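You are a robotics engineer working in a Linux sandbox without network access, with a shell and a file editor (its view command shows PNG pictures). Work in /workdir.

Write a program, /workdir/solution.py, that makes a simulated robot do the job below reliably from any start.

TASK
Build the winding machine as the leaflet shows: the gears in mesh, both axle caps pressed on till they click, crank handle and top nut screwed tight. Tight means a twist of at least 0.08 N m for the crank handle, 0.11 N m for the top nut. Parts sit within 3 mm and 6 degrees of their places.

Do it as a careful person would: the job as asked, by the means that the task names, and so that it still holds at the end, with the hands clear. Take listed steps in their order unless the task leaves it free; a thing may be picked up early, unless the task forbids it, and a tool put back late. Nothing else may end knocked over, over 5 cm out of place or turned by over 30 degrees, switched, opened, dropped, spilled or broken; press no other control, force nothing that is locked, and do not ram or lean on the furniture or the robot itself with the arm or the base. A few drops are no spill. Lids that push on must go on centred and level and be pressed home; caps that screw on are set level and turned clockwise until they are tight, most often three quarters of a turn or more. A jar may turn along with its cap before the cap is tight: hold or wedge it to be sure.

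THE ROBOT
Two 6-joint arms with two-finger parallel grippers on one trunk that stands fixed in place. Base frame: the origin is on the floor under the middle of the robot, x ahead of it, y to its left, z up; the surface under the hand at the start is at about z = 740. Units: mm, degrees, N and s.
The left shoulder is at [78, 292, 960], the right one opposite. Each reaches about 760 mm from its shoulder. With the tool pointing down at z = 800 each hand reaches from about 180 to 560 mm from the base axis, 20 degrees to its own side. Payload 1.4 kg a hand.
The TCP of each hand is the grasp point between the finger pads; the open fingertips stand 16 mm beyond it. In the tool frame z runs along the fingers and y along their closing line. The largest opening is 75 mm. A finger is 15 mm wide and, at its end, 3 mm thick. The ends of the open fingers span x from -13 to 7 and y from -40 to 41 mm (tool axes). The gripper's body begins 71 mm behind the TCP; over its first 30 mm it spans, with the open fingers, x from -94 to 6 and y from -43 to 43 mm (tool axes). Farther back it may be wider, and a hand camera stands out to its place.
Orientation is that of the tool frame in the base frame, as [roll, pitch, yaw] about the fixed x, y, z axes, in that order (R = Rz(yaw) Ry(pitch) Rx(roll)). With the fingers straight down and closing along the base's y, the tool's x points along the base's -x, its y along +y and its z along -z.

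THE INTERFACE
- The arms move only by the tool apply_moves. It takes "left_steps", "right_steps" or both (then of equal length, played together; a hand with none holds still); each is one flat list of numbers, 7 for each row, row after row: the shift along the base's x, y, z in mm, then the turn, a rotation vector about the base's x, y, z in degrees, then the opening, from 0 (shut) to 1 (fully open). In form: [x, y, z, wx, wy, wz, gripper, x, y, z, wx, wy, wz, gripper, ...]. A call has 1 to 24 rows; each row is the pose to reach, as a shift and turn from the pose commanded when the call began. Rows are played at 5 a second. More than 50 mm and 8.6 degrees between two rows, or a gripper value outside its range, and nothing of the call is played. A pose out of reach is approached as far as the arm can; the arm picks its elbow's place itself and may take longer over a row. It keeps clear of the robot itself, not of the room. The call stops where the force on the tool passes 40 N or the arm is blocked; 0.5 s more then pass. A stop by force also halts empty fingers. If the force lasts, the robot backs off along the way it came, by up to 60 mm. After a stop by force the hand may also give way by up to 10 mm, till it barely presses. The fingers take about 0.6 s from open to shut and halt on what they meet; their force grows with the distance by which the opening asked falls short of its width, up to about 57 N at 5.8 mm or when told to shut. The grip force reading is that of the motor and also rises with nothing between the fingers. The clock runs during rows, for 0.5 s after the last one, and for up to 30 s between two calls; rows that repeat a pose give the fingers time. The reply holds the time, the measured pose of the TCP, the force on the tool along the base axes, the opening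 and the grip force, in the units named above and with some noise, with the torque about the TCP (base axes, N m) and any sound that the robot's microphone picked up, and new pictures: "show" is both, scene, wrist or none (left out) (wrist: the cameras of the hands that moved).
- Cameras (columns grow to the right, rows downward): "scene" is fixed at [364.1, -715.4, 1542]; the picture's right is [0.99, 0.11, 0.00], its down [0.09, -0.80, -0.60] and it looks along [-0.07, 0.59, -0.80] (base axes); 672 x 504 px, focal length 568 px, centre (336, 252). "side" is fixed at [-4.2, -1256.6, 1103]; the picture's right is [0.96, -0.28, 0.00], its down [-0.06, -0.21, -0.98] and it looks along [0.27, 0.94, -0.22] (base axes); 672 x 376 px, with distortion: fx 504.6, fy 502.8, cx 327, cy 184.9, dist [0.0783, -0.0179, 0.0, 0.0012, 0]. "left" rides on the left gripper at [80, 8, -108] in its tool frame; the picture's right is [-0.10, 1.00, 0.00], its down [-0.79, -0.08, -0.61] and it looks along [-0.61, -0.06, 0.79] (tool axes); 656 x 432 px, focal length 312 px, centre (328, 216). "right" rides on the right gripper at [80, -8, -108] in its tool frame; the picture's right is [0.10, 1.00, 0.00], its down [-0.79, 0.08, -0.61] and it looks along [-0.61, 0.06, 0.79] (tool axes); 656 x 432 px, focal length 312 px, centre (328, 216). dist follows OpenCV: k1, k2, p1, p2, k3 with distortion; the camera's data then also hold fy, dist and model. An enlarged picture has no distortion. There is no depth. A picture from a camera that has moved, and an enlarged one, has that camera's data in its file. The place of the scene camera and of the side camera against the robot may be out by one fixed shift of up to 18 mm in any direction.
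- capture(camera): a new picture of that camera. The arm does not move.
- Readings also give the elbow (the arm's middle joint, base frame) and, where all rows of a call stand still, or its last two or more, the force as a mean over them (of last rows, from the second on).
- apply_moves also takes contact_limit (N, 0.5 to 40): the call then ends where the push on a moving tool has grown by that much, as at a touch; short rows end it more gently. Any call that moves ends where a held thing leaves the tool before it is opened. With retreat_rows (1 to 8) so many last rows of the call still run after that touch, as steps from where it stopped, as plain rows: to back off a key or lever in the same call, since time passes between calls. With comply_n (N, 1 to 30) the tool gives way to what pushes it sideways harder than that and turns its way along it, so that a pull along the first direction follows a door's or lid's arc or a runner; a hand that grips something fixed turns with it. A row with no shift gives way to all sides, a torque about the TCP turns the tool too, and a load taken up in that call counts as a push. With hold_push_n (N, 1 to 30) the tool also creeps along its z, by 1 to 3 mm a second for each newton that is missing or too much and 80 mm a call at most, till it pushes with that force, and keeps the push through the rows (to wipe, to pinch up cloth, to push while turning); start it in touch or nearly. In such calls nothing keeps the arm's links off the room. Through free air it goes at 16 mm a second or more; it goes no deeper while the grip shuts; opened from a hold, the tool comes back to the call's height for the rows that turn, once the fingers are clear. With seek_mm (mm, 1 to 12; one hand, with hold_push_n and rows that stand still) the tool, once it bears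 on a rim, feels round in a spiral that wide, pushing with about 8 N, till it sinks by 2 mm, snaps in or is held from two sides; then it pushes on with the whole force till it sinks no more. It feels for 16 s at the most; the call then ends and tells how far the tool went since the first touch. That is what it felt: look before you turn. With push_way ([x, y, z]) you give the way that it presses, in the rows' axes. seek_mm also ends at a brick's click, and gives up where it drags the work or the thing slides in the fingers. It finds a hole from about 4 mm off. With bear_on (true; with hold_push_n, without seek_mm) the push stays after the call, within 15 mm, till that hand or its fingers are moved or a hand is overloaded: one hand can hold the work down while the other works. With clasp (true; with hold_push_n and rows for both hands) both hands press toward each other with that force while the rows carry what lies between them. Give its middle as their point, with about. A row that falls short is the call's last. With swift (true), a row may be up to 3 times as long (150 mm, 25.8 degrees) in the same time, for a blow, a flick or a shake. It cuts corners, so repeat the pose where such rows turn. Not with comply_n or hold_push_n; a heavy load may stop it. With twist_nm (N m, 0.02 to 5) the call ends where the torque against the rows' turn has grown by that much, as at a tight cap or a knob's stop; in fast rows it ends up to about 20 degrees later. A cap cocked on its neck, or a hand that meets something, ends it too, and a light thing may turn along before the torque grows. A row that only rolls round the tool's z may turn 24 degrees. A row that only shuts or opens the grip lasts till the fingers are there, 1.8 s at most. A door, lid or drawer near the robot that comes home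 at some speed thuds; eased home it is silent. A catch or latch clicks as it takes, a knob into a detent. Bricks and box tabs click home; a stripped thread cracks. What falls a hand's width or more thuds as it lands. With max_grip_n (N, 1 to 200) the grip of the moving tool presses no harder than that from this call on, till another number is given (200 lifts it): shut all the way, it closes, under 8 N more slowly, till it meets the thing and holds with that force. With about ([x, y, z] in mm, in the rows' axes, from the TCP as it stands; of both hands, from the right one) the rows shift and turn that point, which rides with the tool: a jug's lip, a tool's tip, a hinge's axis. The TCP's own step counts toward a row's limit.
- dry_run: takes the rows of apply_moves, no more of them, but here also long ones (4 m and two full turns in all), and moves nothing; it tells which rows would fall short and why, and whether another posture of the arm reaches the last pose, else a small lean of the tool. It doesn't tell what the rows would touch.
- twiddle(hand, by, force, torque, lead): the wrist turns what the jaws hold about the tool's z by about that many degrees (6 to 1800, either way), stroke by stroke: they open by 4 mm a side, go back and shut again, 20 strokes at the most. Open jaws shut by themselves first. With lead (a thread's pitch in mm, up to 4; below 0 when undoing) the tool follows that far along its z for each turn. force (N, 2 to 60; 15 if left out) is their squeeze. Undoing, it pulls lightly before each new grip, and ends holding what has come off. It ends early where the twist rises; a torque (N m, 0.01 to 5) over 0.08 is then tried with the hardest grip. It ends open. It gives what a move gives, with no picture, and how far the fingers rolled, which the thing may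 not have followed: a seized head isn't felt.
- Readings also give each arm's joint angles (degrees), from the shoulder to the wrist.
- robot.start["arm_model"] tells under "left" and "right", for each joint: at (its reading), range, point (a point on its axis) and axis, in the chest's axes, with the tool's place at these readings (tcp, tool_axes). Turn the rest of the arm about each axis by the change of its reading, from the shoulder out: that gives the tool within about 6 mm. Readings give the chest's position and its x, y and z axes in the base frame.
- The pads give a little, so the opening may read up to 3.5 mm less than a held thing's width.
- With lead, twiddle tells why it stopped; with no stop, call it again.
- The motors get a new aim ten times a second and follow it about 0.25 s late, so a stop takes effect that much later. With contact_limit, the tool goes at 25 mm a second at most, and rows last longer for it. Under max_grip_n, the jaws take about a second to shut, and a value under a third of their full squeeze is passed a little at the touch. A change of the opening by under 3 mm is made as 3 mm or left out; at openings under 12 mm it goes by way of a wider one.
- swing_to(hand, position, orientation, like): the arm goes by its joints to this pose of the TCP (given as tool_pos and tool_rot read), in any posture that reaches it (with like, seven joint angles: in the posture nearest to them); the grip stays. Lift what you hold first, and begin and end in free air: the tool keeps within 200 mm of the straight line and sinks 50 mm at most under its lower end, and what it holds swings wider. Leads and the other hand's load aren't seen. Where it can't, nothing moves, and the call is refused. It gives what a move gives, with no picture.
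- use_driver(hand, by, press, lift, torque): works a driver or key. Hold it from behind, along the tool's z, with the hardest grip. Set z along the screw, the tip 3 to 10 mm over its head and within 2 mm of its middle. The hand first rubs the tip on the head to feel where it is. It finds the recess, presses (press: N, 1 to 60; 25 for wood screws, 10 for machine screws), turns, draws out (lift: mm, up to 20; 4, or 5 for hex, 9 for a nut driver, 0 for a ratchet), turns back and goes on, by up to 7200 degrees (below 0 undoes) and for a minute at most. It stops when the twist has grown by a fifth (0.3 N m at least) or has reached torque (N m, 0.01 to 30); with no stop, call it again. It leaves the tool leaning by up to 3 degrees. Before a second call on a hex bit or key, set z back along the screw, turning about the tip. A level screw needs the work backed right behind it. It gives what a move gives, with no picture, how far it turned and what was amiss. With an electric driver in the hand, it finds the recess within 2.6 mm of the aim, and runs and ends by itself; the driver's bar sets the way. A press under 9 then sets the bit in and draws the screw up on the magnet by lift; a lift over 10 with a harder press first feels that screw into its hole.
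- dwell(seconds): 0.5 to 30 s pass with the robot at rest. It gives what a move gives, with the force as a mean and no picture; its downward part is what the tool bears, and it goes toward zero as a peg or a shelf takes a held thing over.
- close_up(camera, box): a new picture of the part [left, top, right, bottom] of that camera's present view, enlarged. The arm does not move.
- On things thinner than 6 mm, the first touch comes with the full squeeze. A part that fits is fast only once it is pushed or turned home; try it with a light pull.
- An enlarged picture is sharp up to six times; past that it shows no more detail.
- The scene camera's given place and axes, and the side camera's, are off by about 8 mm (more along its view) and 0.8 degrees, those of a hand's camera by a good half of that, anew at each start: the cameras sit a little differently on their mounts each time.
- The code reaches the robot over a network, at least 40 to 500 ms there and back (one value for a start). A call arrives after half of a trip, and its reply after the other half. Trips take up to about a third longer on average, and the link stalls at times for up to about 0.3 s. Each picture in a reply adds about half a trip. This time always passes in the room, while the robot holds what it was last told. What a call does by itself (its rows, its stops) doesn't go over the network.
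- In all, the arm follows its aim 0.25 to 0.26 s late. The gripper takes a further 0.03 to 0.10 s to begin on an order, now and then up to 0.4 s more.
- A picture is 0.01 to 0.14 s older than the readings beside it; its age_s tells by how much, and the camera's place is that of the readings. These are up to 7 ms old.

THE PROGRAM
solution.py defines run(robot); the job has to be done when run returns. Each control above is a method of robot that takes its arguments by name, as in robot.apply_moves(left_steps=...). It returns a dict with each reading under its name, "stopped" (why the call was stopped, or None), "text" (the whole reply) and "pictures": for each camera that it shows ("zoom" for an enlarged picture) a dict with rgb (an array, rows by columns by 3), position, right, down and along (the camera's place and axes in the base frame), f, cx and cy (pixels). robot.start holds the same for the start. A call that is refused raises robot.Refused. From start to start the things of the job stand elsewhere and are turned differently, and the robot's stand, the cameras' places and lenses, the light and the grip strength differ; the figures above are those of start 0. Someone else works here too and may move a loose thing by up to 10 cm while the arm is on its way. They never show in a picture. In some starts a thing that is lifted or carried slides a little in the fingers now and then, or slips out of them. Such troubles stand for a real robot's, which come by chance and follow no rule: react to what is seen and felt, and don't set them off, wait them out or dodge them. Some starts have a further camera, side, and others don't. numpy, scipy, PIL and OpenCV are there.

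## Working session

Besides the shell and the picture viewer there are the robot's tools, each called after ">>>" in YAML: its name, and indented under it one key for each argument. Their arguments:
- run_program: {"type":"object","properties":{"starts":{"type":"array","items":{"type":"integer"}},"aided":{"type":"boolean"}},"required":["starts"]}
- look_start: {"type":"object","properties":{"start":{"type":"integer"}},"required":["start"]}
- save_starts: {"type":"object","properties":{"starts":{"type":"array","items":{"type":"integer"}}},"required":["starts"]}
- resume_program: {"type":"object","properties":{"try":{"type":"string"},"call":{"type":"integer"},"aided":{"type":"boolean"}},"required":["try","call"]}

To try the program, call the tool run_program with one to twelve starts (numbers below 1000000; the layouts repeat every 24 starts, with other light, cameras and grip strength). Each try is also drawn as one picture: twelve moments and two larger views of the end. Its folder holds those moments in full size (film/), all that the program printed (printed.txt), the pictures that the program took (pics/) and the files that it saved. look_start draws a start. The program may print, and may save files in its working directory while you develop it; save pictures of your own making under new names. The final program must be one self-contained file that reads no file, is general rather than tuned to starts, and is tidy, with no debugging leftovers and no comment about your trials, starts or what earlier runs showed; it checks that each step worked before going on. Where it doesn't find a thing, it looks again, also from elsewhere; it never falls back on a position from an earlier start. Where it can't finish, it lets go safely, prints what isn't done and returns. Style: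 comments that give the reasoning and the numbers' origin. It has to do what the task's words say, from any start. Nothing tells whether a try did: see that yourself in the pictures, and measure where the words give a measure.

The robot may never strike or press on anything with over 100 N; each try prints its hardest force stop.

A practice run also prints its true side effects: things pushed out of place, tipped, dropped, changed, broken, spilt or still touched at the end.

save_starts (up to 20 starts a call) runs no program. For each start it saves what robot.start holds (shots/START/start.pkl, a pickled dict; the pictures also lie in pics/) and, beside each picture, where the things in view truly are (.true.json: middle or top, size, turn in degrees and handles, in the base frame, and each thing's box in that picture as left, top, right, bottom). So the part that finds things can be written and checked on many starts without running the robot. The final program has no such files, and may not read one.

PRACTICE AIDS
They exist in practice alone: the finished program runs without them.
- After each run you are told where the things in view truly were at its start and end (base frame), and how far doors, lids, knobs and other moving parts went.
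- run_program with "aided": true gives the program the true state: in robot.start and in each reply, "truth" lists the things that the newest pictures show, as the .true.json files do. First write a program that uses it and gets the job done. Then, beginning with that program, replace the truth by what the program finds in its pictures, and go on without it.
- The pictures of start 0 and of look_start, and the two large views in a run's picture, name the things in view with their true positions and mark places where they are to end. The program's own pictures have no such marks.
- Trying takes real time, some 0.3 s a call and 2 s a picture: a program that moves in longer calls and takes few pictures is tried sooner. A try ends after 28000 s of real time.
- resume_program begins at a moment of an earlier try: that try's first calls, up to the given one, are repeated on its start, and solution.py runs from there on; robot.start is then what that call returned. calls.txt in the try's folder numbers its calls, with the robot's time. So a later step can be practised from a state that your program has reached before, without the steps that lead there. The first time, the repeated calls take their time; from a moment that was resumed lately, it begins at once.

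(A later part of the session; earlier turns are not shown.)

```bash
cd /workdir; sed -n 150,310p src/h_hands.py; sed -n 1,118p src/g_sight.py
```

```text
        if not -4.5 < gap - width < 3:
            arm.grip(before)
            raise Trouble(f"the fingers closed to {gap:.0f} mm on the {part.name}")
        # Closing pads bring a part to their middle and lay its axis flat between them.
        local = inv(arm.pose) @ part.pose
        part.hand_to(arm, spread((0.7, 0.5, 0.6), (1.5, 2, 1.5)))
        pinch, flat = apply(local, part.shape.mid), np.zeros(3)
        if abs(local[1, 2]) < 0.8:
            pinch = pinch + local[:3, 2] * ((PAD - pinch) @ local[:3, 2])
            flat = rvec(tip_onto(local[:3, 2], local[:3, 2] * [1, 0, 1]))
        part.local, arm.held = nudge(local, np.r_[0, -pinch[1], 0, flat], pinch), part

    def let_go(self, arm, parent):
        part = arm.held
        arm.grip(arm.gap + OPEN + 2)
        part.hand_to(parent, spread(0.6, 1.5))
        arm.held = None
        arm.loosen(0.25 ** 2)

    # -- fitting

    def fitted(self, arm, seat, period=0, near=None, guided=False):
        """The tool's pose that has the held part on the seat, turned as little as its fit allows. A part
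        pivots easily between the pads, so once an axle guides it the hand need not lean after it."""
        local, now = arm.held.local, inv(seat) @ (arm.pose if near is None else near)
        if guided:
            upright = tip_onto(local[:3, 2] * [1, 0, 1], now[2, :3] * [1, 0, 1])
            local = nudge(local, np.r_[0, 0, 0, rvec(upright)], PAD)
        yaw = twist(now @ local)
        return seat @ spin(period * round(yaw / period) if period else yaw) @ inv(local)

    def offset(self, part, seat):
        """The part's foot in the seat's frame."""
        return (inv(seat) @ part.pose)[:3, 3]

    def check(self, arm, seat, touched=True):
        """Looks at the held part and at the base; contact may have bent the arm and rocked the base."""
        if touched:
            arm.loosen(0.2 ** 2)
            arm.held.loosen(spread(0.2, (0.5, 1.5, 0.7)))
            self.base.loosen(spread((0.25, 0.25, 0.01), (0.01, 0.01, 0.15)))
        if self.carrier:
            self.carrier.loosen(spread(0.05, (0.2, 0.2, 0.3 + 1.5 * touched)))
        part, other, seen = arm.held, self.other(arm), False
        shown = self.look(arm, part, SLID)
        around = self.base_around(apply(seat, [0, 0, self.offset(part, seat)[2]]))
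        if other.watching:
            # That camera has not moved, so its pictures hold the base still and show what the work does.
            pic = self.zoom(other, np.vstack([apply(part.pose, part.shape.corners), around]))
            seen = self.measure(other, pic, self.base) or self.look(other, self.base, SHOVED)
            if self.carrier:
                self.measure(other, pic, self.carrier)
            watched = self.measure(other, pic, part, PIVOTED if shown else SLID)
            shown, seen = shown or watched, seen and watched
        if not shown:
            raise Lost(part)
        # One camera has to see both, since the two arms may differ by more than a fit allows.
        pic = self.zoom(arm, around, 8)
        if not (self.measure(arm, pic, self.base, None if seen else SHOVED) or seen):
            self.see(arm, self.base, SHOVED)
        if self.carrier:
            self.measure(arm, pic, self.carrier)

    def sunk(self, part, seat, height):
        """Whether the part's foot has gone into the opening at this height over the seat."""
        x, y, z = self.offset(part, seat())
        if z < height - bite(part) and np.hypot(x, y) > 4:
            raise Trouble(f"the {part.name} has gone down beside its place")
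        return z < height - bite(part)

    def enter(self, arm, seat, height, depth, period=0, near=None, guided=False):
        """Takes the held part's foot straight down through a roomy opening at this height over the seat.
        seat is a function, since each picture betters what is known of it."""
        part = arm.held
        for rise in (12, 4):
            arm.line(raised(self.fitted(arm, seat(), period, near), height + rise), rise, part.local[:3, 3])
            self.check(arm, seat(), False)
        level = raised(self.fitted(arm, seat(), period, near), self.offset(part, seat())[2])
        arm.trim(level, part.local[:3, 3], 0.4, rolling=period > 0)
        self.lower(arm, seat, height - depth, period, 2.5, False)
        if not self.sunk(part, seat, height):
            self.ease(arm, seat, height, period, guided)
            self.lower(arm, seat, min(height - depth, self.offset(part, seat())[2]), period, 2.5, False)

    def ease(self, arm, seat, height, period=0, guided=False):
        """The same for a tight opening, from 2.5 mm over it: aims with the wrist and dips by the shoulder.
        A part that stays on the rim is rubbed in, but for the handle, under which the gear would turn."""
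        part = arm.held

        def over():
            return self.offset(part, seat())[2] - height

        def goal():
            return raised(self.fitted(arm, seat(), period, guided=guided), height)

        for attempt in range(4):
            if self.sunk(part, seat, height):
                return
            if attempt or not 0.7 < over() < 4.5:
                touched = guided or over() < 1
                arm.line(arm.dipped(goal(), -2.5, part.local[:3, 3]), 2.5, part.local[:3, 3], free=not touched)
                self.check(arm, seat(), touched)
            arm.trim(goal(), part.local[:3, 3], 0.22, rolling=period > 0)
            arm.dip(over() + bite(part) + 1.9, part.local[:3, 3])
            self.check(arm, seat())
            if part.shape is not HANDLE and not self.sunk(part, seat, height):
                arm.rub(part.local[:3, 3], 1.5 if guided else 0.7, 5 if period == 180 else 1.5 * (period > 0))
                self.check(arm, seat())
        if not self.sunk(part, seat, height):
            raise Trouble(f"the {part.name} does not go on")

    def lower(self, arm, seat, height, period=0, pace=6.0, guided=True):
        """Slides the held part down and tells how high over the seat it then is."""
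        arm.line(raised(self.fitted(arm, seat(), period, guided=guided), height), pace, PAD, free=False)
        self.check(arm, seat())
        return self.offset(arm.held, seat())[2]

    def slide(self, arm, seat, heights, period=0, pace=6.0, guided=True):
        """The same in stages, so that a part that binds is rubbed free before it drags the base along."""
        for height in heights:
            for _ in range(3):
                if self.lower(arm, seat, height, period, pace, guided) < height + 6:
                    break
                arm.rub(arm.held.local[:3, 3], 1.5, 0)
                self.check(arm, seat())
                if self.offset(arm.held, seat())[2] < height + 6:
                    break
            else:
                raise Trouble(f"the {arm.held.name} binds on its axle")

    def leave(self, arm, seat, rise):
        """Lets the part slide the rest of its way, and tells how high over its seat it stays."""
        part, other = arm.held, self.other(arm)
        where = inv(seat()) @ part.pose
        self.let_go(arm, self.base)
        # An arm that has pressed reads too low.
        part.local = raised(part.local, max(-where[2, 3], 0))
        arm.rise(rise)
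        height = self.height(other if other.watching else arm, part, seat, heading(where[:3, 0]), where[2, 3])
        self.park(other)
        return height

    def pick(self, arm, part, places, cov):
        """Puts the part at the one of these places on the base where it shows best; gives that picture and score."""
        pic = self.zoom(arm, np.vstack([apply(T, part.shape.corners[::3]) for T in places]))
        tries = []
        for T in places:
            part.put(inv(self.base.pose) @ T, cov, self.base)
            tries.append((self.match(arm, pic, part).score, part.local))
        score, part.local = max(tries, key=lambda t: t[0])
        return pic, score

    def height(self, arm, part, seat, yaw, up_to):
        """Finds a part that rests on its axle somewhere between its seat and this height."""
        self.see_base(arm, seat()[:3, 3])
        places = [raised(seat(), z) @ spin(yaw) for z in np.arange(0, max(up_to, 0) + 3, 4)]
        # The handle's seat gives way, since the gear turns.
        side = 2.5 if part.shape is HANDLE else 0.3
        if not self.measure(arm, self.pick(arm, part, places, spread((side, side, 1.5), (1, 1, 4)))[0], part):
            raise Lost(part)
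        return self.offset(part, seat())[2]
from f_plan import *

# ---------------------------------------------------------------- following known things with the hands' cameras

FOUND = 0.42  # share of a shape's edges that a picture must show; fits in a wrong place stay near 0.25
Match = collections.namedtuple("Match", "score edges pose lesson")  # the pose is in the camera's frame


class Sight:
    def __init__(self, robot):
        self.robot, self.belief = robot, Belief()
        self.arms = {hand: Arm(robot, hand, self.belief) for hand in SIDE}
        self.things = {name: Thing(self.belief, name, shape) for name, shape in KIT.items()}
        self.base, self.leaflet, self.random = self.things["base"], None, np.random.default_rng(0)
        lens = robot.start["pictures"]["left"]
        self.focal, self.frame = lens["f"], np.array(lens["rgb"].shape[1::-1], float)

    def scene(self, *skip):
        return Scene(self.things.values(), self.leaflet, skip)

    def zoom(self, arm, points, margin=6.0):
        """A picture enlarged as far as it still shows these points with a margin in mm."""
        P = apply(inv(arm.camera.pose), points)
        P[:, 2] = np.maximum(P[:, 2], 30)
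        u, border = self.frame / 2 + self.focal * P[:, :2] / P[:, 2:], margin * self.focal / P[:, 2].mean()
        lo, hi = np.clip(u.min(0) - border, 0, self.frame), np.clip(u.max(0) + border, 0, self.frame)
        half = np.clip(((hi - lo) / self.frame).max(), 1 / 6, 1) * self.frame / 2
        mid = np.clip((lo + hi) / 2, half, self.frame - half)
        return arm.picture(np.clip(np.r_[mid - half, mid + half], 0, np.tile(self.frame, 2)))

    def hiders(self, arm, thing):
        """What may stand between this arm's camera and the thing, with poses in the camera's frame."""
        if thing is arm.fingers:
            return []
        back = inv(arm.camera.pose)
        others = [a.fingers for a in self.arms.values()] + [t for t in self.things.values() if t.known]
        # A board that is known a little too high would hide edges of what rests on it. The guide stands in one.
        boards = [o for o in others if SLABS.get(o.shape) == 6 and thing.shape is not GUIDE]
        under = [o for o in boards if np.all(np.abs(apply(inv(o.pose), thing.mid)[:2]) < o.shape.hi[:2])]
        return [(o.shape, back @ o.pose) for o in others if o is not thing and o not in under]

    def match(self, arm, pic, thing, effort=1):
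        """Fits the thing from where it is expected and, the more it is in doubt, from more places around."""
        T0, J, S = thing.seen_from(arm.camera)
        shape, others = thing.shape, self.hiders(arm, thing)
        mid, axis = apply(T0, shape.mid), T0[:3, 2]
        level = np.eye(3) - np.outer(axis, axis) * (shape.period == 0)
        doubt = (np.sqrt(np.linalg.eigvalsh(S[:3, :3])[-1])
                 + np.radians(np.sqrt(np.linalg.eigvalsh(level @ S[3:, 3:] @ level)[-1])) * shape.radius * 0.6)
        random, root = np.random.default_rng(0), np.linalg.cholesky(S)
        more = effort * int(min(doubt / 1.2, 14))
        starts = [T0] + [nudge(T0, root @ random.normal(size=6), mid) for _ in range(more)]
        if shape.period and axis @ S[3:, 3:] @ axis > (shape.period / 5) ** 2:
            starts += [T0 @ spin(shape.period * share) for share in np.arange(-2, 4) / 6 if share]
        coarse = [mm for mm in (12, 7, 4, 2.5) if mm < max(2.6, 3.5 * doubt)]
        fits = sorted((fit(shape, T, pic, T0, S, others, coarse) for T in starts), key=lambda f: -f[1] * min(f[3], 40))
        T, score, C, count = max((fit(shape, f[0], pic, T0, S, others, (1.5, 0.8, 0.5)) for f in fits[:2 * effort]),
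                                 key=lambda f: f[1] * min(f[3], 40))
        if thing is self.base:
            # Its long sides fit as well a little farther along; what stands on it does not.
            score = min(score, 2 * self.fittings(arm, pic, thing, T) - 0.5)
        # Of a held part the fingers hide much, and it is sought only where it should be.
        enough = 22 if isinstance(thing.parent, Arm) else 40
        return Match(score * min(count / enough, 1), count, T, (J, S, gap6(T, T0, shape.mid), C))

    def fittings(self, arm, pic, slab, T):
        """The share that shows of the edges of what stands on a slab, at this pose in the camera's frame:
        about 0.75 if the pose is right and 0.3 if not. Gear teeth are left out, since they may have turned."""
        parts = [(t.shape, T @ t.local) for t in self.things.values() if t.parent is slab]
        hands = [(t.shape, inv(arm.camera.pose) @ t.pose) for a in self.arms.values() for t in (a.fingers, a.held) if t]
        hiders = [(slab.shape, T)] + hands + parts
        fits = [fit(shape, P, pic, P, spread(0.7, 0.2), [h for h in hiders if h[1] is not P], (1.5, 0.8))
                for shape, P in [(Shape(*slab.shape.solids[1:]), T.copy())] + parts if shape not in (LARGE, IDLER)]
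        return np.average([f[1] for f in fits] + [0.5], weights=[min(f[3], 60) * f[1] for f in fits] + [5])

    def measure(self, arm, pic, thing, moved=None):
        """Learns from the picture where the thing is, and tells whether it was there. With moved (a
        covariance) it also tries whether the thing has shifted by about that much since it was last seen."""
        def retry(loose, doubt, effort=1):
            loose.loosen(doubt)
            again = self.match(arm, pic, thing, effort)
            if again.score > max(found.score + 0.05 * (1 + (thing is self.base)), FOUND):
                return again
            loose.loosen(-doubt)
            return found

        found = self.match(arm, pic, thing)
        if moved is not None and not (thing is self.base and found.score > 0.75):
            found = retry(thing, moved)
        # Now and then an arm is some millimetres farther off than the filter thinks.
        if thing is self.base and found.score < 0.6:
            found = retry(arm, 0.6 ** 2)
        elif moved is not None and thing.parent is None and found.score < 0.5:
            # From 3 mm off, a part's rims pass for one another, and only some of the fits find the right ones.
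            found = retry(arm, 0.6 ** 2, 6)
        # A held part is sought only where it should be; seen edge-on, it shows few of its edges.
        seen = found.score > (0.33 if thing is arm.held else FOUND)
        if seen:
            self.belief.learn(*found.lesson)
            if thing.parent is None and thing.shape not in SLABS:
                self.settle(thing)
        return seen

    def settle(self, part):
        """A loose part touches what it rests on, which tells its height better than its size in a picture."""
        P = apply(part.pose, np.vstack([part.shape.corners, [0, 0, 0]]))
        ground = self.scene(part).ground(P + 0.3 * (P - part.mid))
        low = P[P[:, 2].argmin()]
        if np.ptp(ground) == 0 and abs(ground[0] - low[2]) < 8:
            J = part.slopes(low)[2:3]
            prior = J @ self.belief.P @ J.T
            share = prior[0] / (prior[0] + 1.0 ** 2)
            self.belief.learn(J, prior, share * (ground[0] - low[2]), prior * (1 - share))

    def look(self, arm, thing, moved=None, points=None):
        margin = 6 + 2 * np.sqrt(thing.seen_from(arm.camera)[2][:2, :2].trace())
        pic = self.zoom(arm, apply(thing.pose, thing.shape.corners) if points is None else points, margin)
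        return self.measure(arm, pic, thing, moved)
```

View /workdir/runs/063_start165/film.png

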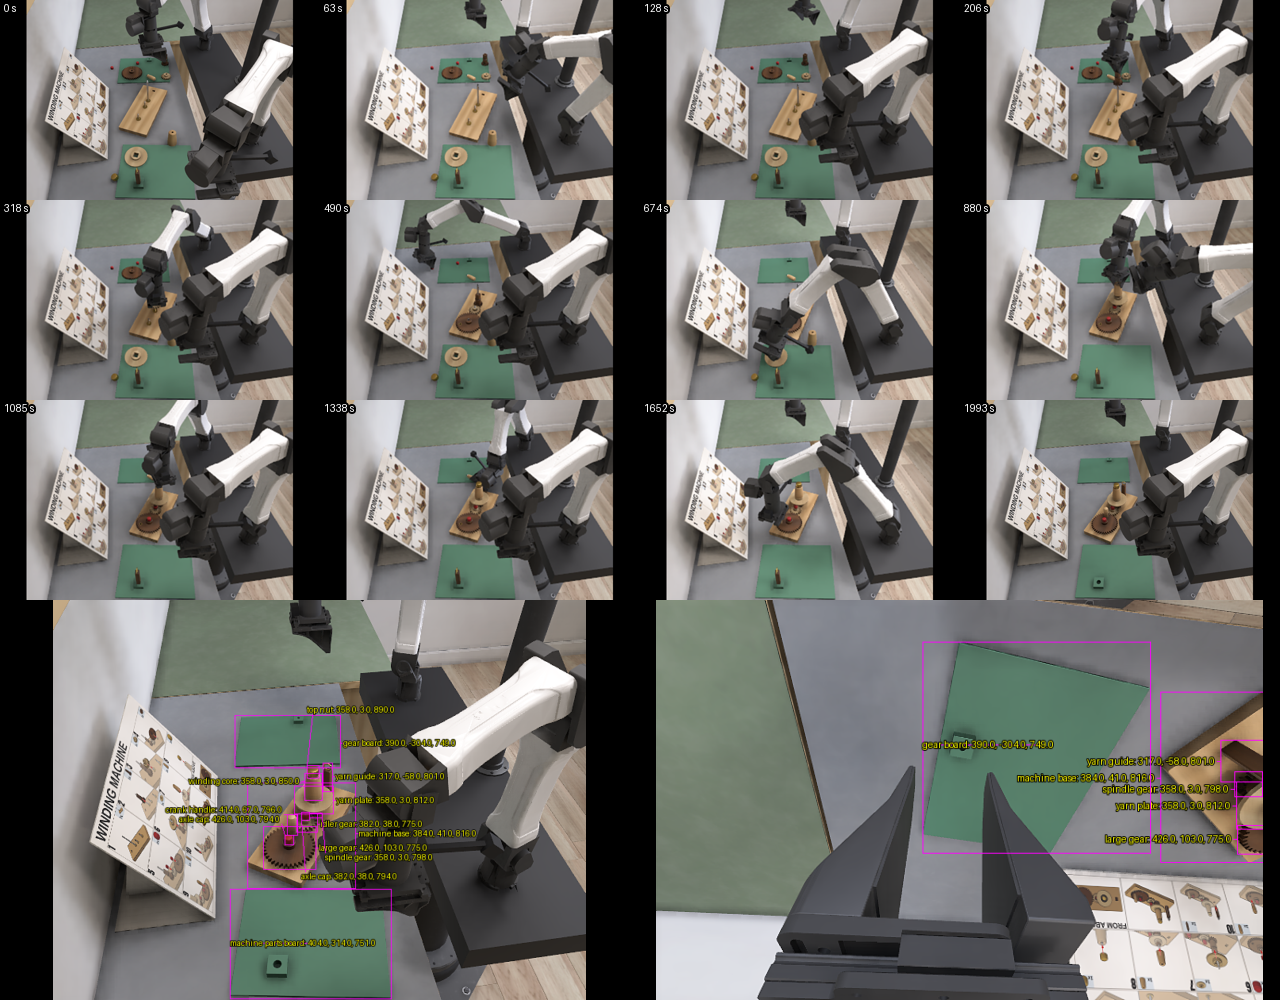

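```bash
cd /workdir; ls dev | tr '\n' ' '; cat build.py; cat dev/sol_full.py; ls dev/harness* 2>/dev/null; ls runs/062_start137 | head -30; grep -n -i "heard" runs/062_start137/log.txt | head
```

```text
__pycache__ aid.py ba.py ba2.py batch.py col.py ed.py f1.py feas.py final_051.py final_054.py final_058.py final_061.py final_063.py geo.py kin.py mos.py mv.py parts0.py pc.py plot.py rig.py scale.py sol_full.py src_054 src_058 src_061 src_063 tight.py tr.py vis.py """joins src/*.py into one file; debug prints (single quotes) are dropped"""
import glob,re,sys
out=[]
for f in sorted(glob.glob('/workdir/src/?_*.py')):
    lines=[l for l in open(f).read().split('\n') if not re.match(r'from [a-z]_\w+ import \*',l) and not l.strip().startswith("print('")]
    out.append('\n'.join(lines).strip('\n'))
text='\n\n\n'.join(out)+'\n'
open(sys.argv[1] if sys.argv[1:] else '/workdir/final.py','w').write(text)
print(len(text.split('\n')),'lines;','long:',[i+1 for i,l in enumerate(text.split('\n')) if len(l)>120])
compile(text,'x','exec')
import sys;sys.path.insert(0,'/workdir/dev')
from rig import *
trace(Carry,'take','hand_over','set_down','clasp','find','bring','enter','ease','lower','leave')
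trace(Arm,'rub')
W=[None];_pull=Arm.pull;_see=Hands.see
def yaw(a,b): t=W[0].robot.truth;return wrap(t[a]['yaw']-t[b]['yaw'])
def pull(s,*a):
    r=_pull(s,*a);w=W[0]
    if w.turned[w.things['crank handle']]>1300: s.robot.close_up(camera=s.hand,box=[0,0,656,432]);print('rel',yaw('crank handle','large gear'))
    return r
def see(s,arm,t,*a):
    _see(s,arm,t,*a)
    if t.shape is NUT and s.turned[t]>0: print('nutyaw',s.turned[t],yaw('top nut','base'))
Arm.pull=pull;Hands.see=see
@guarded
def run(robot):
    w=W[0]=Job(Bot(robot))
    try: w.prepare()
    finally: mark(w);compare(w)
    whole(w)
    w.retire(None);print('ALL DONE')
calls.txt
cp1121.pkl
cp1203.pkl
cp129.pkl
cp193.pkl
cp248.pkl
cp295.pkl
cp343.pkl
cp402.pkl
cp489.pkl
cp677.pkl
cp76.pkl
d0003gers.jpg
d0006gers.jpg
d0009over.jpg
d0010base.jpg
d0012base.jpg
d0014base.jpg
d0016base.jpg
d0018base.jpg
d0020over.jpg
d0021oard.jpg
d0023base.jpg
d0025base.jpg
d0027base.jpg
d0029base.jpg
d0031over.jpg
d0032oard.jpg
d0036over.jpg
d0039over.jpg
184:   ## 290 heard: snap
211:   ## 337 heard: snap
```

```bash
cd /workdir; grep -n -B6 -A6 "^push" runs/062_start137/log.txt | cut -c1-200 | head -60; grep -h "^rose" runs/05*_*/log.txt runs/06*_*/log.txt | awk '{printf "%.1f ",$2}'; echo; grep -h -i "heard" runs/*/log.txt | sed 's/[0-9.]\+/N/g' | cut -c1-140 | sort | uniq -c | sort -rn | head -20
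```

```text
176-   274 r base     f478 sc 0.77 d [ 0.4  1.1  0.4 -0.2  0.  -0.1] 0.1s
177-   276 r irst cap f1870 sc 0.88 0.88 d [ 0.  -0.   0.1  0.  -0.  -0. ] 0.2s
178-   277 r base     f464 sc 0.85 d [ 0.1  0.3 -0.1  0.   0.1 -0. ] 0.1s
179-   282 r irst cap f1859 sc 0.88 0.88 d [ 0.  -0.   0.1  0.   0.   0. ] 0.2s
180-   283 r base     f451 sc 0.85 d [ 0.3  0.1  0.2  0.   0.1 -0. ] 0.2s
181- 283 ease right 8.5 -> 
182:push 10 [0.3, 0.3, 13.4] False
183:push 18 [1.0, 2.1, 22.6] False
184-   ## 290 heard: snap
185:push 24 [1.4, 1.2, 26.5] True
186-   294 r base     f507 sc 0.77 d [-0.5 -0.7 -0.2 -0.  -0.1  0.1] 0.2s
187-   295 r irst cap f1868 sc 0.92 d [ 0.  -0.   0.   0.3 -0.  -0. ] 0.1s
188- 295 leave right 35.0 -> -0.04
189-   TRUE first cap: in base [-4.    0.14] foot 26.0 top 40.0 yaw -28.0 tilt 0 base [324.0, -83.0] -178.0 0
190-== checkpoint 295  t=515 real=976 cpu=109
191-===== second cap
--
204-   323 r base     f443 sc 0.96 d [ 0.1  0.  -0.1 -0.  -0.   0.1] 0.1s
205-   325 r cond cap f1868 sc 0.96 0.96 d [ 0.  -0.   0.1  0.   0.   0. ] 0.3s
206-   326 r base     f423 sc 0.96 d [-0.3 -0.1 -0.1  0.  -0.   0. ] 0.1s
207-   330 r cond cap f1868 sc 0.96 0.96 d [ 0.   0.   0.1 -0.  -0.  -0. ] 0.3s
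208-   331 r base     f413 sc 0.94 d [ 0.1 -0.3  0.1  0.1  0.  -0. ] 0.2s
209- 331 ease right 8.5 -> 
210:push 10 [-0.8, -0.3, 14.9] False
211-   ## 337 heard: snap
212:push 18 [-1.1, 0.9, 23.1] True
213-   342 r base     f473 sc 0.96 d [ 0.7  0.1  0.3 -0.   0.1 -0. ] 0.1s
214-   343 r cond cap f1868 sc 0.95 d [-0.   0.2 -0.2  0.2 -0.  -0. ] 0.2s
215- 343 leave right 35.0 -> 0.33
216-   TRUE second cap: in base [75.06  0.38] foot 26.0 top 40.0 yaw -67.0 tilt 0 base [324.0, -83.0] -178.0 0
217-== checkpoint 343  t=595 real=1139 cpu=114
218-===== yarn plate
1.3 1.2 0.2 2.6 5.9 1.1 2.7 3.4 0.7 1.3 1.0 1.3 3.7 7.7 0.6 2.3 2.7 1.1 1.2 1.1 1.2 2.0 2.7 1.6 5.2 4.5 9.3 0.6 7.2 1.5 0.6 1.2 1.2 2.0 3.1 0.4 2.5 3.1 3.9 5.3 2.1 2.4 1.8 1.5 1.6 0.4 1.2 1.4 1.3 0.8 0.4 0.8 1.3 2.1 2.8 0.3 0.7 0.3 2.3 4.8 0.8 1.6 0.9 2.2 2.6 5.3 1.2 2.0 2.8 0.3 3.1 7.2 4.7 7.6 -2.4 0.6 1.0 -0.7 1.7 0.6 1.1 5.2 3.2 5.1 1.2 2.0 2.0 1.4 3.0 4.1 1.7 0.8 0.9 1.4 1.6 
    162    ## N heard: snap
      5 push N [N, N, N] ['heard: snap']
      5    ## N heard: thud
      1 heard: thud, thud
      1    ## N heard: thud, thud
      1    ## N heard: pop
```

```bash
cd /workdir; grep -l "heard: pop" runs/*/log.txt; f=$(grep -l "heard: pop" runs/*/log.txt|head -1); grep -B14 -A12 "heard: pop" $f | cut -c1-170; cat dev/rig.py
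```

```text
runs/053_start65/log.txt
rel -41.0
   1176 r base     f570 sc 0.21 0.20 0.19 d [0. 0. 0. 0. 0. 0.] FAILED
wind 1450 0.099 12.3 True 0.34
stroke right 160 0.00011459347208369784
   1183 r base     f637 sc 0.84 d [-0.9  0.9 -0.1 -0.1 -0.1 -0.2] 0.1s
   1184 r k handle f1392 sc 0.84 0.85 d [-0.5  2.1  1.7  0.   0.1 -0.2] 0.3s
   1186 r k handle f1209 sc 0.77 0.78 d [-0.1  0.3  0.   0.  -0.3  0.3] 0.2s
   1188 r k handle f1038 sc 0.80 0.81 d [-0.1  0.1  0.   0.1 -0.1  0.2] 0.2s
rel -41.0
   1192 r base     f683 sc 0.07 0.09 0.07 d [0. 0. 0. 0. 0. 0.] FAILED
wind 1470 0.052 7.0 False 0.26
rel -41.0
   1195 r base     f692 sc 0.81 d [-1.2 -1.1 -0.6  0.1 -0.2 -0. ] 0.1s
wind 1480 0.071 10.4 False 0.46
   ## 1196 heard: pop
rel -42.0
   1198 r base     f626 sc 0.81 d [-0.7 -0.1 -0.2  0.  -0.1 -0.1] 0.1s
wind 1490 0.101 12.5 False 0.36
   ## 1200 heard: snap
   TRUE crank handle: in base [96.75 30.98] foot 5.0 top 65.0 yaw 14.0 tilt 0 base [325.0, -82.0] -177.0 0
== checkpoint 1201  t=2383 real=5272 cpu=284
===== yarn guide
   1204 l rn guide f1401 sc 0.83 d [ 0.7  0.4  0.1  0.2 -0.  -0. ] 0.3s
 1204 find yarn guide -> 
   1210 l rn guide f684 sc 0.74 0.77 d [-1.2  0.9  0.   0.  -0.4  0.1] 0.3s
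   1213 l rn guide f656 sc 0.76 0.80 d [ 0.2 -0.   0.5  0.   0.3 -0.1] 0.4s
   1215 l rn guide f610 sc 0.79 0.80 d [-0.1 -0.   0.  -0.  -0.   0. ] 0.4s
"""practice harness: truth seeding, logging, checkpoints"""
import sys,glob,importlib;sys.path.insert(0,'/workdir/src')
top=importlib.import_module(sorted(glob.glob('/workdir/src/?_*.py'))[-1].split('/')[-1][:-3])
globals().update({k:v for k,v in vars(top).items() if not k.startswith('__')})
import pickle,time,io,traceback,g_sight,b_shape
np.set_printoptions(precision=2,suppress=True,linewidth=190)
NAMES={'machine base':'base','gear board':'right board','machine parts board':'left board','axle cap':'first cap','axle cap2':'second cap'}
def truth(r):
    d={}
    for t in r.get('truth',[]):
        n=t['name'];n=n+'2' if NAMES.get(n,n) in d else n;d[NAMES.get(n,n)]=t
    return d
class Bot:
    def __init__(s,robot,n=0): s.r=robot;s.n=n;s.start=robot.start;s.Refused=robot.Refused;s.last=robot.start;s.truth=truth(robot.start)
    def __getattr__(s,k):
        def f(**a):
            r=getattr(s.r,k)(**a);s.n+=1
            if 'time_s' in r: s.last=r
            s.truth.update(truth(r))
            for l in r['text'].splitlines():
                if 'sound' in l or 'heard' in l or 'short' in l or 'reach' in l or 'clear' in l: print('   ##',s.n,l[:150])
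            if r.get('stopped'): print('   ## stop',s.n,r['stopped'][:150])
            return r
        return f
def draw(pic,items,others=()):
    im=pic.rgb[:,:,::-1].copy()
    for i,(sh,T) in enumerate(items):
        P,V=visible_edges(sh,T,pic,[x for j,x in enumerate(items) if j!=i and not isinstance(sh,Fingers)]+list(others),spacing=6)
        for u in pic.pixels(P): cv2.circle(im,tuple(np.rint(u*16).astype(int)),9,[(255,255,0),(255,0,255),(0,255,255),(255,128,0)][i%4],-1,cv2.LINE_AA,4)
    return im
LOG=[];VERB=[1]
_match=Sight.match;_measure=Sight.measure
def match(s,arm,pic,t,*a,**k):
    r=_match(s,arm,pic,t,*a,**k);s._m.append(r);return r
def measure(s,arm,pic,t,*a,**k):
    s._m=[];T0=t.seen_from(arm.camera)[0];c=time.process_time();ok=_measure(s,arm,pic,t,*a,**k);c=time.process_time()-c
    T=t.seen_from(arm.camera)[0];d=gap6(T,T0,t.shape.mid);n=s.robot.n
    if VERB[0]: print(f'   {n} {arm.hand[0]} {t.name[-8:]:8s} f{pic.f:.0f} sc',*[f'{m[0]:.2f}' for m in s._m],'d',np.round(d,1),f'{c:.1f}s' if ok else 'FAILED')
    cv2.imwrite(f'd{n:04d}{t.name[-4:].strip()}.jpg',draw(pic,[(t.shape,T)],s.hiders(arm,t)),[1,85])
    LOG.append(dict(n=n,name=t.name,hand=arm.hand,jpg=cv2.imencode('.jpg',pic.rgb,[1,97])[1],f=pic.f,c=pic.centre,T=T,T0=T0,cam=arm.camera.pose,gap=arm.gap,tool=inv(arm.camera.local),q=arm.q,way=arm.way,held=t.parent is arm,W=t.pose,score=max(m[0] for m in s._m),ok=ok,
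       all={o.name:o.pose for o in s.things.values() if o.known}))
    s._m=[];return ok
Sight.match=match;Sight.measure=measure;Sight._m=[]
def seed(w,n,t):
    sh=KIT[n];c=np.array(t['centre']);R=rot([0,0,t['yaw']])
    if 'board' in n: c[2]=740+sh.mid[2]
    if n=="base": c[2]=740.6+sh.mid[2]
    w.things[n].put(pose(c-R@sh.mid,R),spread((1,1,.4),(1,1,1) if t['tilt']==0 else (12,12,3)) if sh not in SLABS else spread((1,1,.2),(.05,.05,.6)))
SHAPES={k:v for k,v in vars(top).items() if isinstance(v,Shape)}
class P(pickle.Pickler):
    def persistent_id(s,o):
        if isinstance(o,Bot): return 'robot'
        if isinstance(o,Shape): return next((k for k,v in SHAPES.items() if v is o),None)
def mark(w,name=''):
    P(open(f'cp{w.robot.n}.pkl','wb')).dump({k:v for k,v in w.__dict__.items() if k!='steps'});print(f'== checkpoint {w.robot.n} {name} t={w.robot.last["time_s"]:.0f} real={time.time()-T00:.0f} cpu={time.process_time():.0f}')
def restore(cls,robot,run,n,start='*'):
    bot=Bot(robot,n)
    class U(pickle.Unpickler):
        def persistent_load(s,k): return bot if k=='robot' else SHAPES[k]
    d=U(open(glob.glob(f'/workdir/runs/{run:03d}_start{start}/cp{n}.pkl')[0],'rb')).load()
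    return revive(cls,d)
def revive(cls,d):
    for a in d["arms"].values(): a.__dict__.setdefault("clicked",False)
    w=cls.__new__(cls);w.robot=None;w.__dict__.update(d);o=Steps.__init__;Steps.__init__=lambda s,r:None
    try: cls.__init__(w,w.robot or type('R',(),dict(Refused=Trouble)))
    finally: Steps.__init__=o
    w.__dict__.update(d);return w
def whole(w,first=0,last=10):
    for st in w.steps[first:last]:
        print('=====',st[0]);w.build(*st)
        try: rel(w,st[0])
        except KeyError: pass
        mark(w)
def rel(w,n):
    T=w.robot.truth;b=T['base'];t=T[n] if 'cap' not in n else min([T['first cap'],T['second cap']],key=lambda c:np.linalg.norm(w.things[n].mid-c['centre']));p=rot([0,0,-b['yaw']])@(np.array(t['centre'])-b['centre'])
    print(f'   TRUE {n}: in base',p[:2],'foot',t['foot_top_z'][0]-761,'top',t['foot_top_z'][1]-761,'yaw',wrap(t['yaw']-b['yaw']),'tilt',t['tilt'],'base',b['centre'][:2],b['yaw'],b['tilt'])
def trace(cls,*names):
    for n in names:
        def mk(f,n):
            def g(s,*a,**k):
                r=f(s,*a,**k);print(f' {s.robot.n} {n}',*[x.name if isinstance(x,Thing) else x.hand if isinstance(x,Arm) else f'{x:.1f}' for x in a if isinstance(x,(Thing,Arm,float,int))],'->',f'{r:.2f}' if isinstance(r,(float,bool,np.bool_)) else r if isinstance(r,np.ndarray) and r.ndim==1 else '');return r
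            return g
        setattr(cls,n,mk(getattr(cls,n),n))
T00=time.time()
def done(): pickle.dump(LOG,open('log.pkl','wb'))
def guarded(f):
    def run(robot):
        out=sys.stdout;sys.stdout=open('log.txt','w',buffering=1)
        try: f(robot)
        except BaseException as e:
            traceback.print_exc(file=sys.stdout);print('EXC',repr(e)[:200],[f'{x.name}:{x.lineno}' for x in traceback.extract_tb(e.__traceback__)[-5:]],file=out)
        finally: sys.stdout.flush();sys.stdout=out;done()
    return run

def layout(robot):
    from tr import things
    c=truth(robot.start)['base']['centre']
    return min(range(20),key=lambda s:np.linalg.norm(np.subtract(things(s)['machine base']['centre'],c)))
def compare(w):
    tr=w.robot.truth;out=[]
    for n,t in w.things.items():
        if not t.known: out.append(f'{n} MISSING');continue
        c=min([tr[k] for k in tr if k==n or ('cap' in k and 'cap' in n)],key=lambda c:np.linalg.norm(t.mid-c['centre']),default=None)
        if c is None: continue
        d=t.mid-c['centre'];out.append(f"{n[-7:]} {d[0]:.0f},{d[1]:.0f},{d[2]:.0f} t{angle(t.pose[:3,2],UP):.0f}/{c['tilt']}"+(f" y{wrap(heading(t.pose[:,0])-c['yaw'],360 if t.shape is LARGE else t.shape.period):.0f}" if t.shape.period else ''))
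    l=tr.get('machine leaflet')
    print('CMP',' | '.join(out),'| leaflet',w.leaflet[:2,3]-l['centre'][:2] if l and w.leaflet is not None else None)
_ov=Overview.__init__
def ov(s,pic,*a):
    _ov(s,pic,*a);im=pic.rgb[...,::-1]//2
    for k,c in dict(wood=(0,70,127),red=(0,0,127),brass=(0,127,127),green=(0,80,0),white=(127,0,127)).items(): im[s.masks[k]&s.clear]+=np.uint8(c)
    cv2.imwrite(f'd{BOT[0].n:04d}over.jpg',im)
Overview.__init__=ov
BOT=[None];_bi=Bot.__init__
def bi(s,*a): _bi(s,*a);BOT[0]=s
Bot.__init__=bi

_follow=Arm.follow
def follow(s,path,*a,**k):
    q=s.q
    try: _follow(s,path,*a,**k)
    except Stopped as e: print('FOLLOW',s.robot.n,e,'from',q,'to',path[-1],'at',s.q,s.reply[s.hand+'_joint angles'],s.pose[:3,3],s.reply[s.hand+'_force']);raise
Arm.follow=follow

_ti=Trouble.__init__
def ti(s,*a):
    _ti(s,*a);print('TROUBLE',BOT[0] and BOT[0].n,*a,[f'{x.name}:{x.lineno}' for x in traceback.extract_stack()[:-1] if 'src' in x.filename][-6:])
Trouble.__init__=ti
```

```bash
cd /workdir; grep -h "TRUE \(first\|second\) cap" runs/*/log.txt | awk '{for(i=1;i<=NF;i++) if($i=="foot") print $(i+1)}' | sort -n | uniq -c; grep -n "checkpoint\|=====" runs/062_start156/log.txt runs/062_start137/log.txt| cut -c1-120 | tail -30; sed -n 129,145p src/h_hands.py; sed -n 1,14p src/k_job.py
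```

```text
    160 26.0
      1 27.0
runs/062_start156/log.txt:346:== checkpoint 491  t=803 real=1555 cpu=146
runs/062_start156/log.txt:347:===== winding core
runs/062_start156/log.txt:449:== checkpoint 583  t=939 real=1850 cpu=173
runs/062_start156/log.txt:450:===== top nut
runs/062_start156/log.txt:586:== checkpoint 795  t=1373 real=2933 cpu=200
runs/062_start156/log.txt:587:===== crank handle
runs/062_start156/log.txt:782:== checkpoint 1080  t=1877 real=4286 cpu=289
runs/062_start156/log.txt:783:===== yarn guide
runs/062_start156/log.txt:850:== checkpoint 1170  t=2012 real=4623 cpu=310
runs/062_start137/log.txt:47:== checkpoint 76  t=148 real=225 cpu=50
runs/062_start137/log.txt:49:===== spindle gear
runs/062_start137/log.txt:88:== checkpoint 129  t=231 real=398 cpu=64
runs/062_start137/log.txt:89:===== idler gear
runs/062_start137/log.txt:125:== checkpoint 193  t=340 real=621 cpu=80
runs/062_start137/log.txt:126:===== large gear
runs/062_start137/log.txt:162:== checkpoint 248  t=439 real=814 cpu=103
runs/062_start137/log.txt:163:===== first cap
runs/062_start137/log.txt:190:== checkpoint 295  t=515 real=976 cpu=109
runs/062_start137/log.txt:191:===== second cap
runs/062_start137/log.txt:217:== checkpoint 343  t=595 real=1139 cpu=114
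runs/062_start137/log.txt:218:===== yarn plate
runs/062_start137/log.txt:269:== checkpoint 402  t=694 real=1307 cpu=128
runs/062_start137/log.txt:270:===== winding core
runs/062_start137/log.txt:372:== checkpoint 489  t=828 real=1583 cpu=158
runs/062_start137/log.txt:373:===== top nut
runs/062_start137/log.txt:480:== checkpoint 677  t=1252 real=2643 cpu=189
runs/062_start137/log.txt:481:===== crank handle
runs/062_start137/log.txt:738:== checkpoint 1121  t=2028 real=4646 cpu=300
runs/062_start137/log.txt:739:===== yarn guide
runs/062_start137/log.txt:798:== checkpoint 1203  t=2158 real=5019 cpu=318
    def lift(self, arm, mm):
        """Raises the hand; one that is low by the robot's platform first comes out from under it."""
        P = apply(arm.pose, hand_corners(arm.gap))
        if arm.held:
            P = np.vstack([P, apply(arm.held.pose, arm.held.shape.corners)])
        out = EDGE + 8 - P[P[:, 2] < PLATFORM[0, 2], 0].min(initial=np.inf)
        if out > 0 and arm.pose[2, 3] < TABLE + 50:
            arm.line(pose([out, 0, 4]) @ arm.pose, 5, free=False)
        arm.rise(mm, 10)

    def engaged(self, part):
        """How deep the part's foot is on an axle or in a socket."""
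        P, foot = self.scene(part).points, part.pose[:3, 3]
        near = np.linalg.norm((P - foot)[:, :2], axis=1) < (20 if part.shape is GUIDE else 4.5)
        return P[near, 2].max(initial=foot[2]) - foot[2]

    def clasp(self, arm, part, width, newtons=45.0):
from j_carry import *

# ---------------------------------------------------------------- the leaflet's steps

TEETH = {SPINDLE: 12, IDLER: 16, LARGE: 36}
WASHER = DECK + 2  # the gears rest on washers
HOME = 2.0  # a part seen no higher than this over its seat is home; the task allows 3 mm
TURNED = spread((2, 2, 1), 0.2)  # how far a stroke may shift what it turns


def quarters(yaw):
    return np.where(yaw % 90, np.inf, 0)
```

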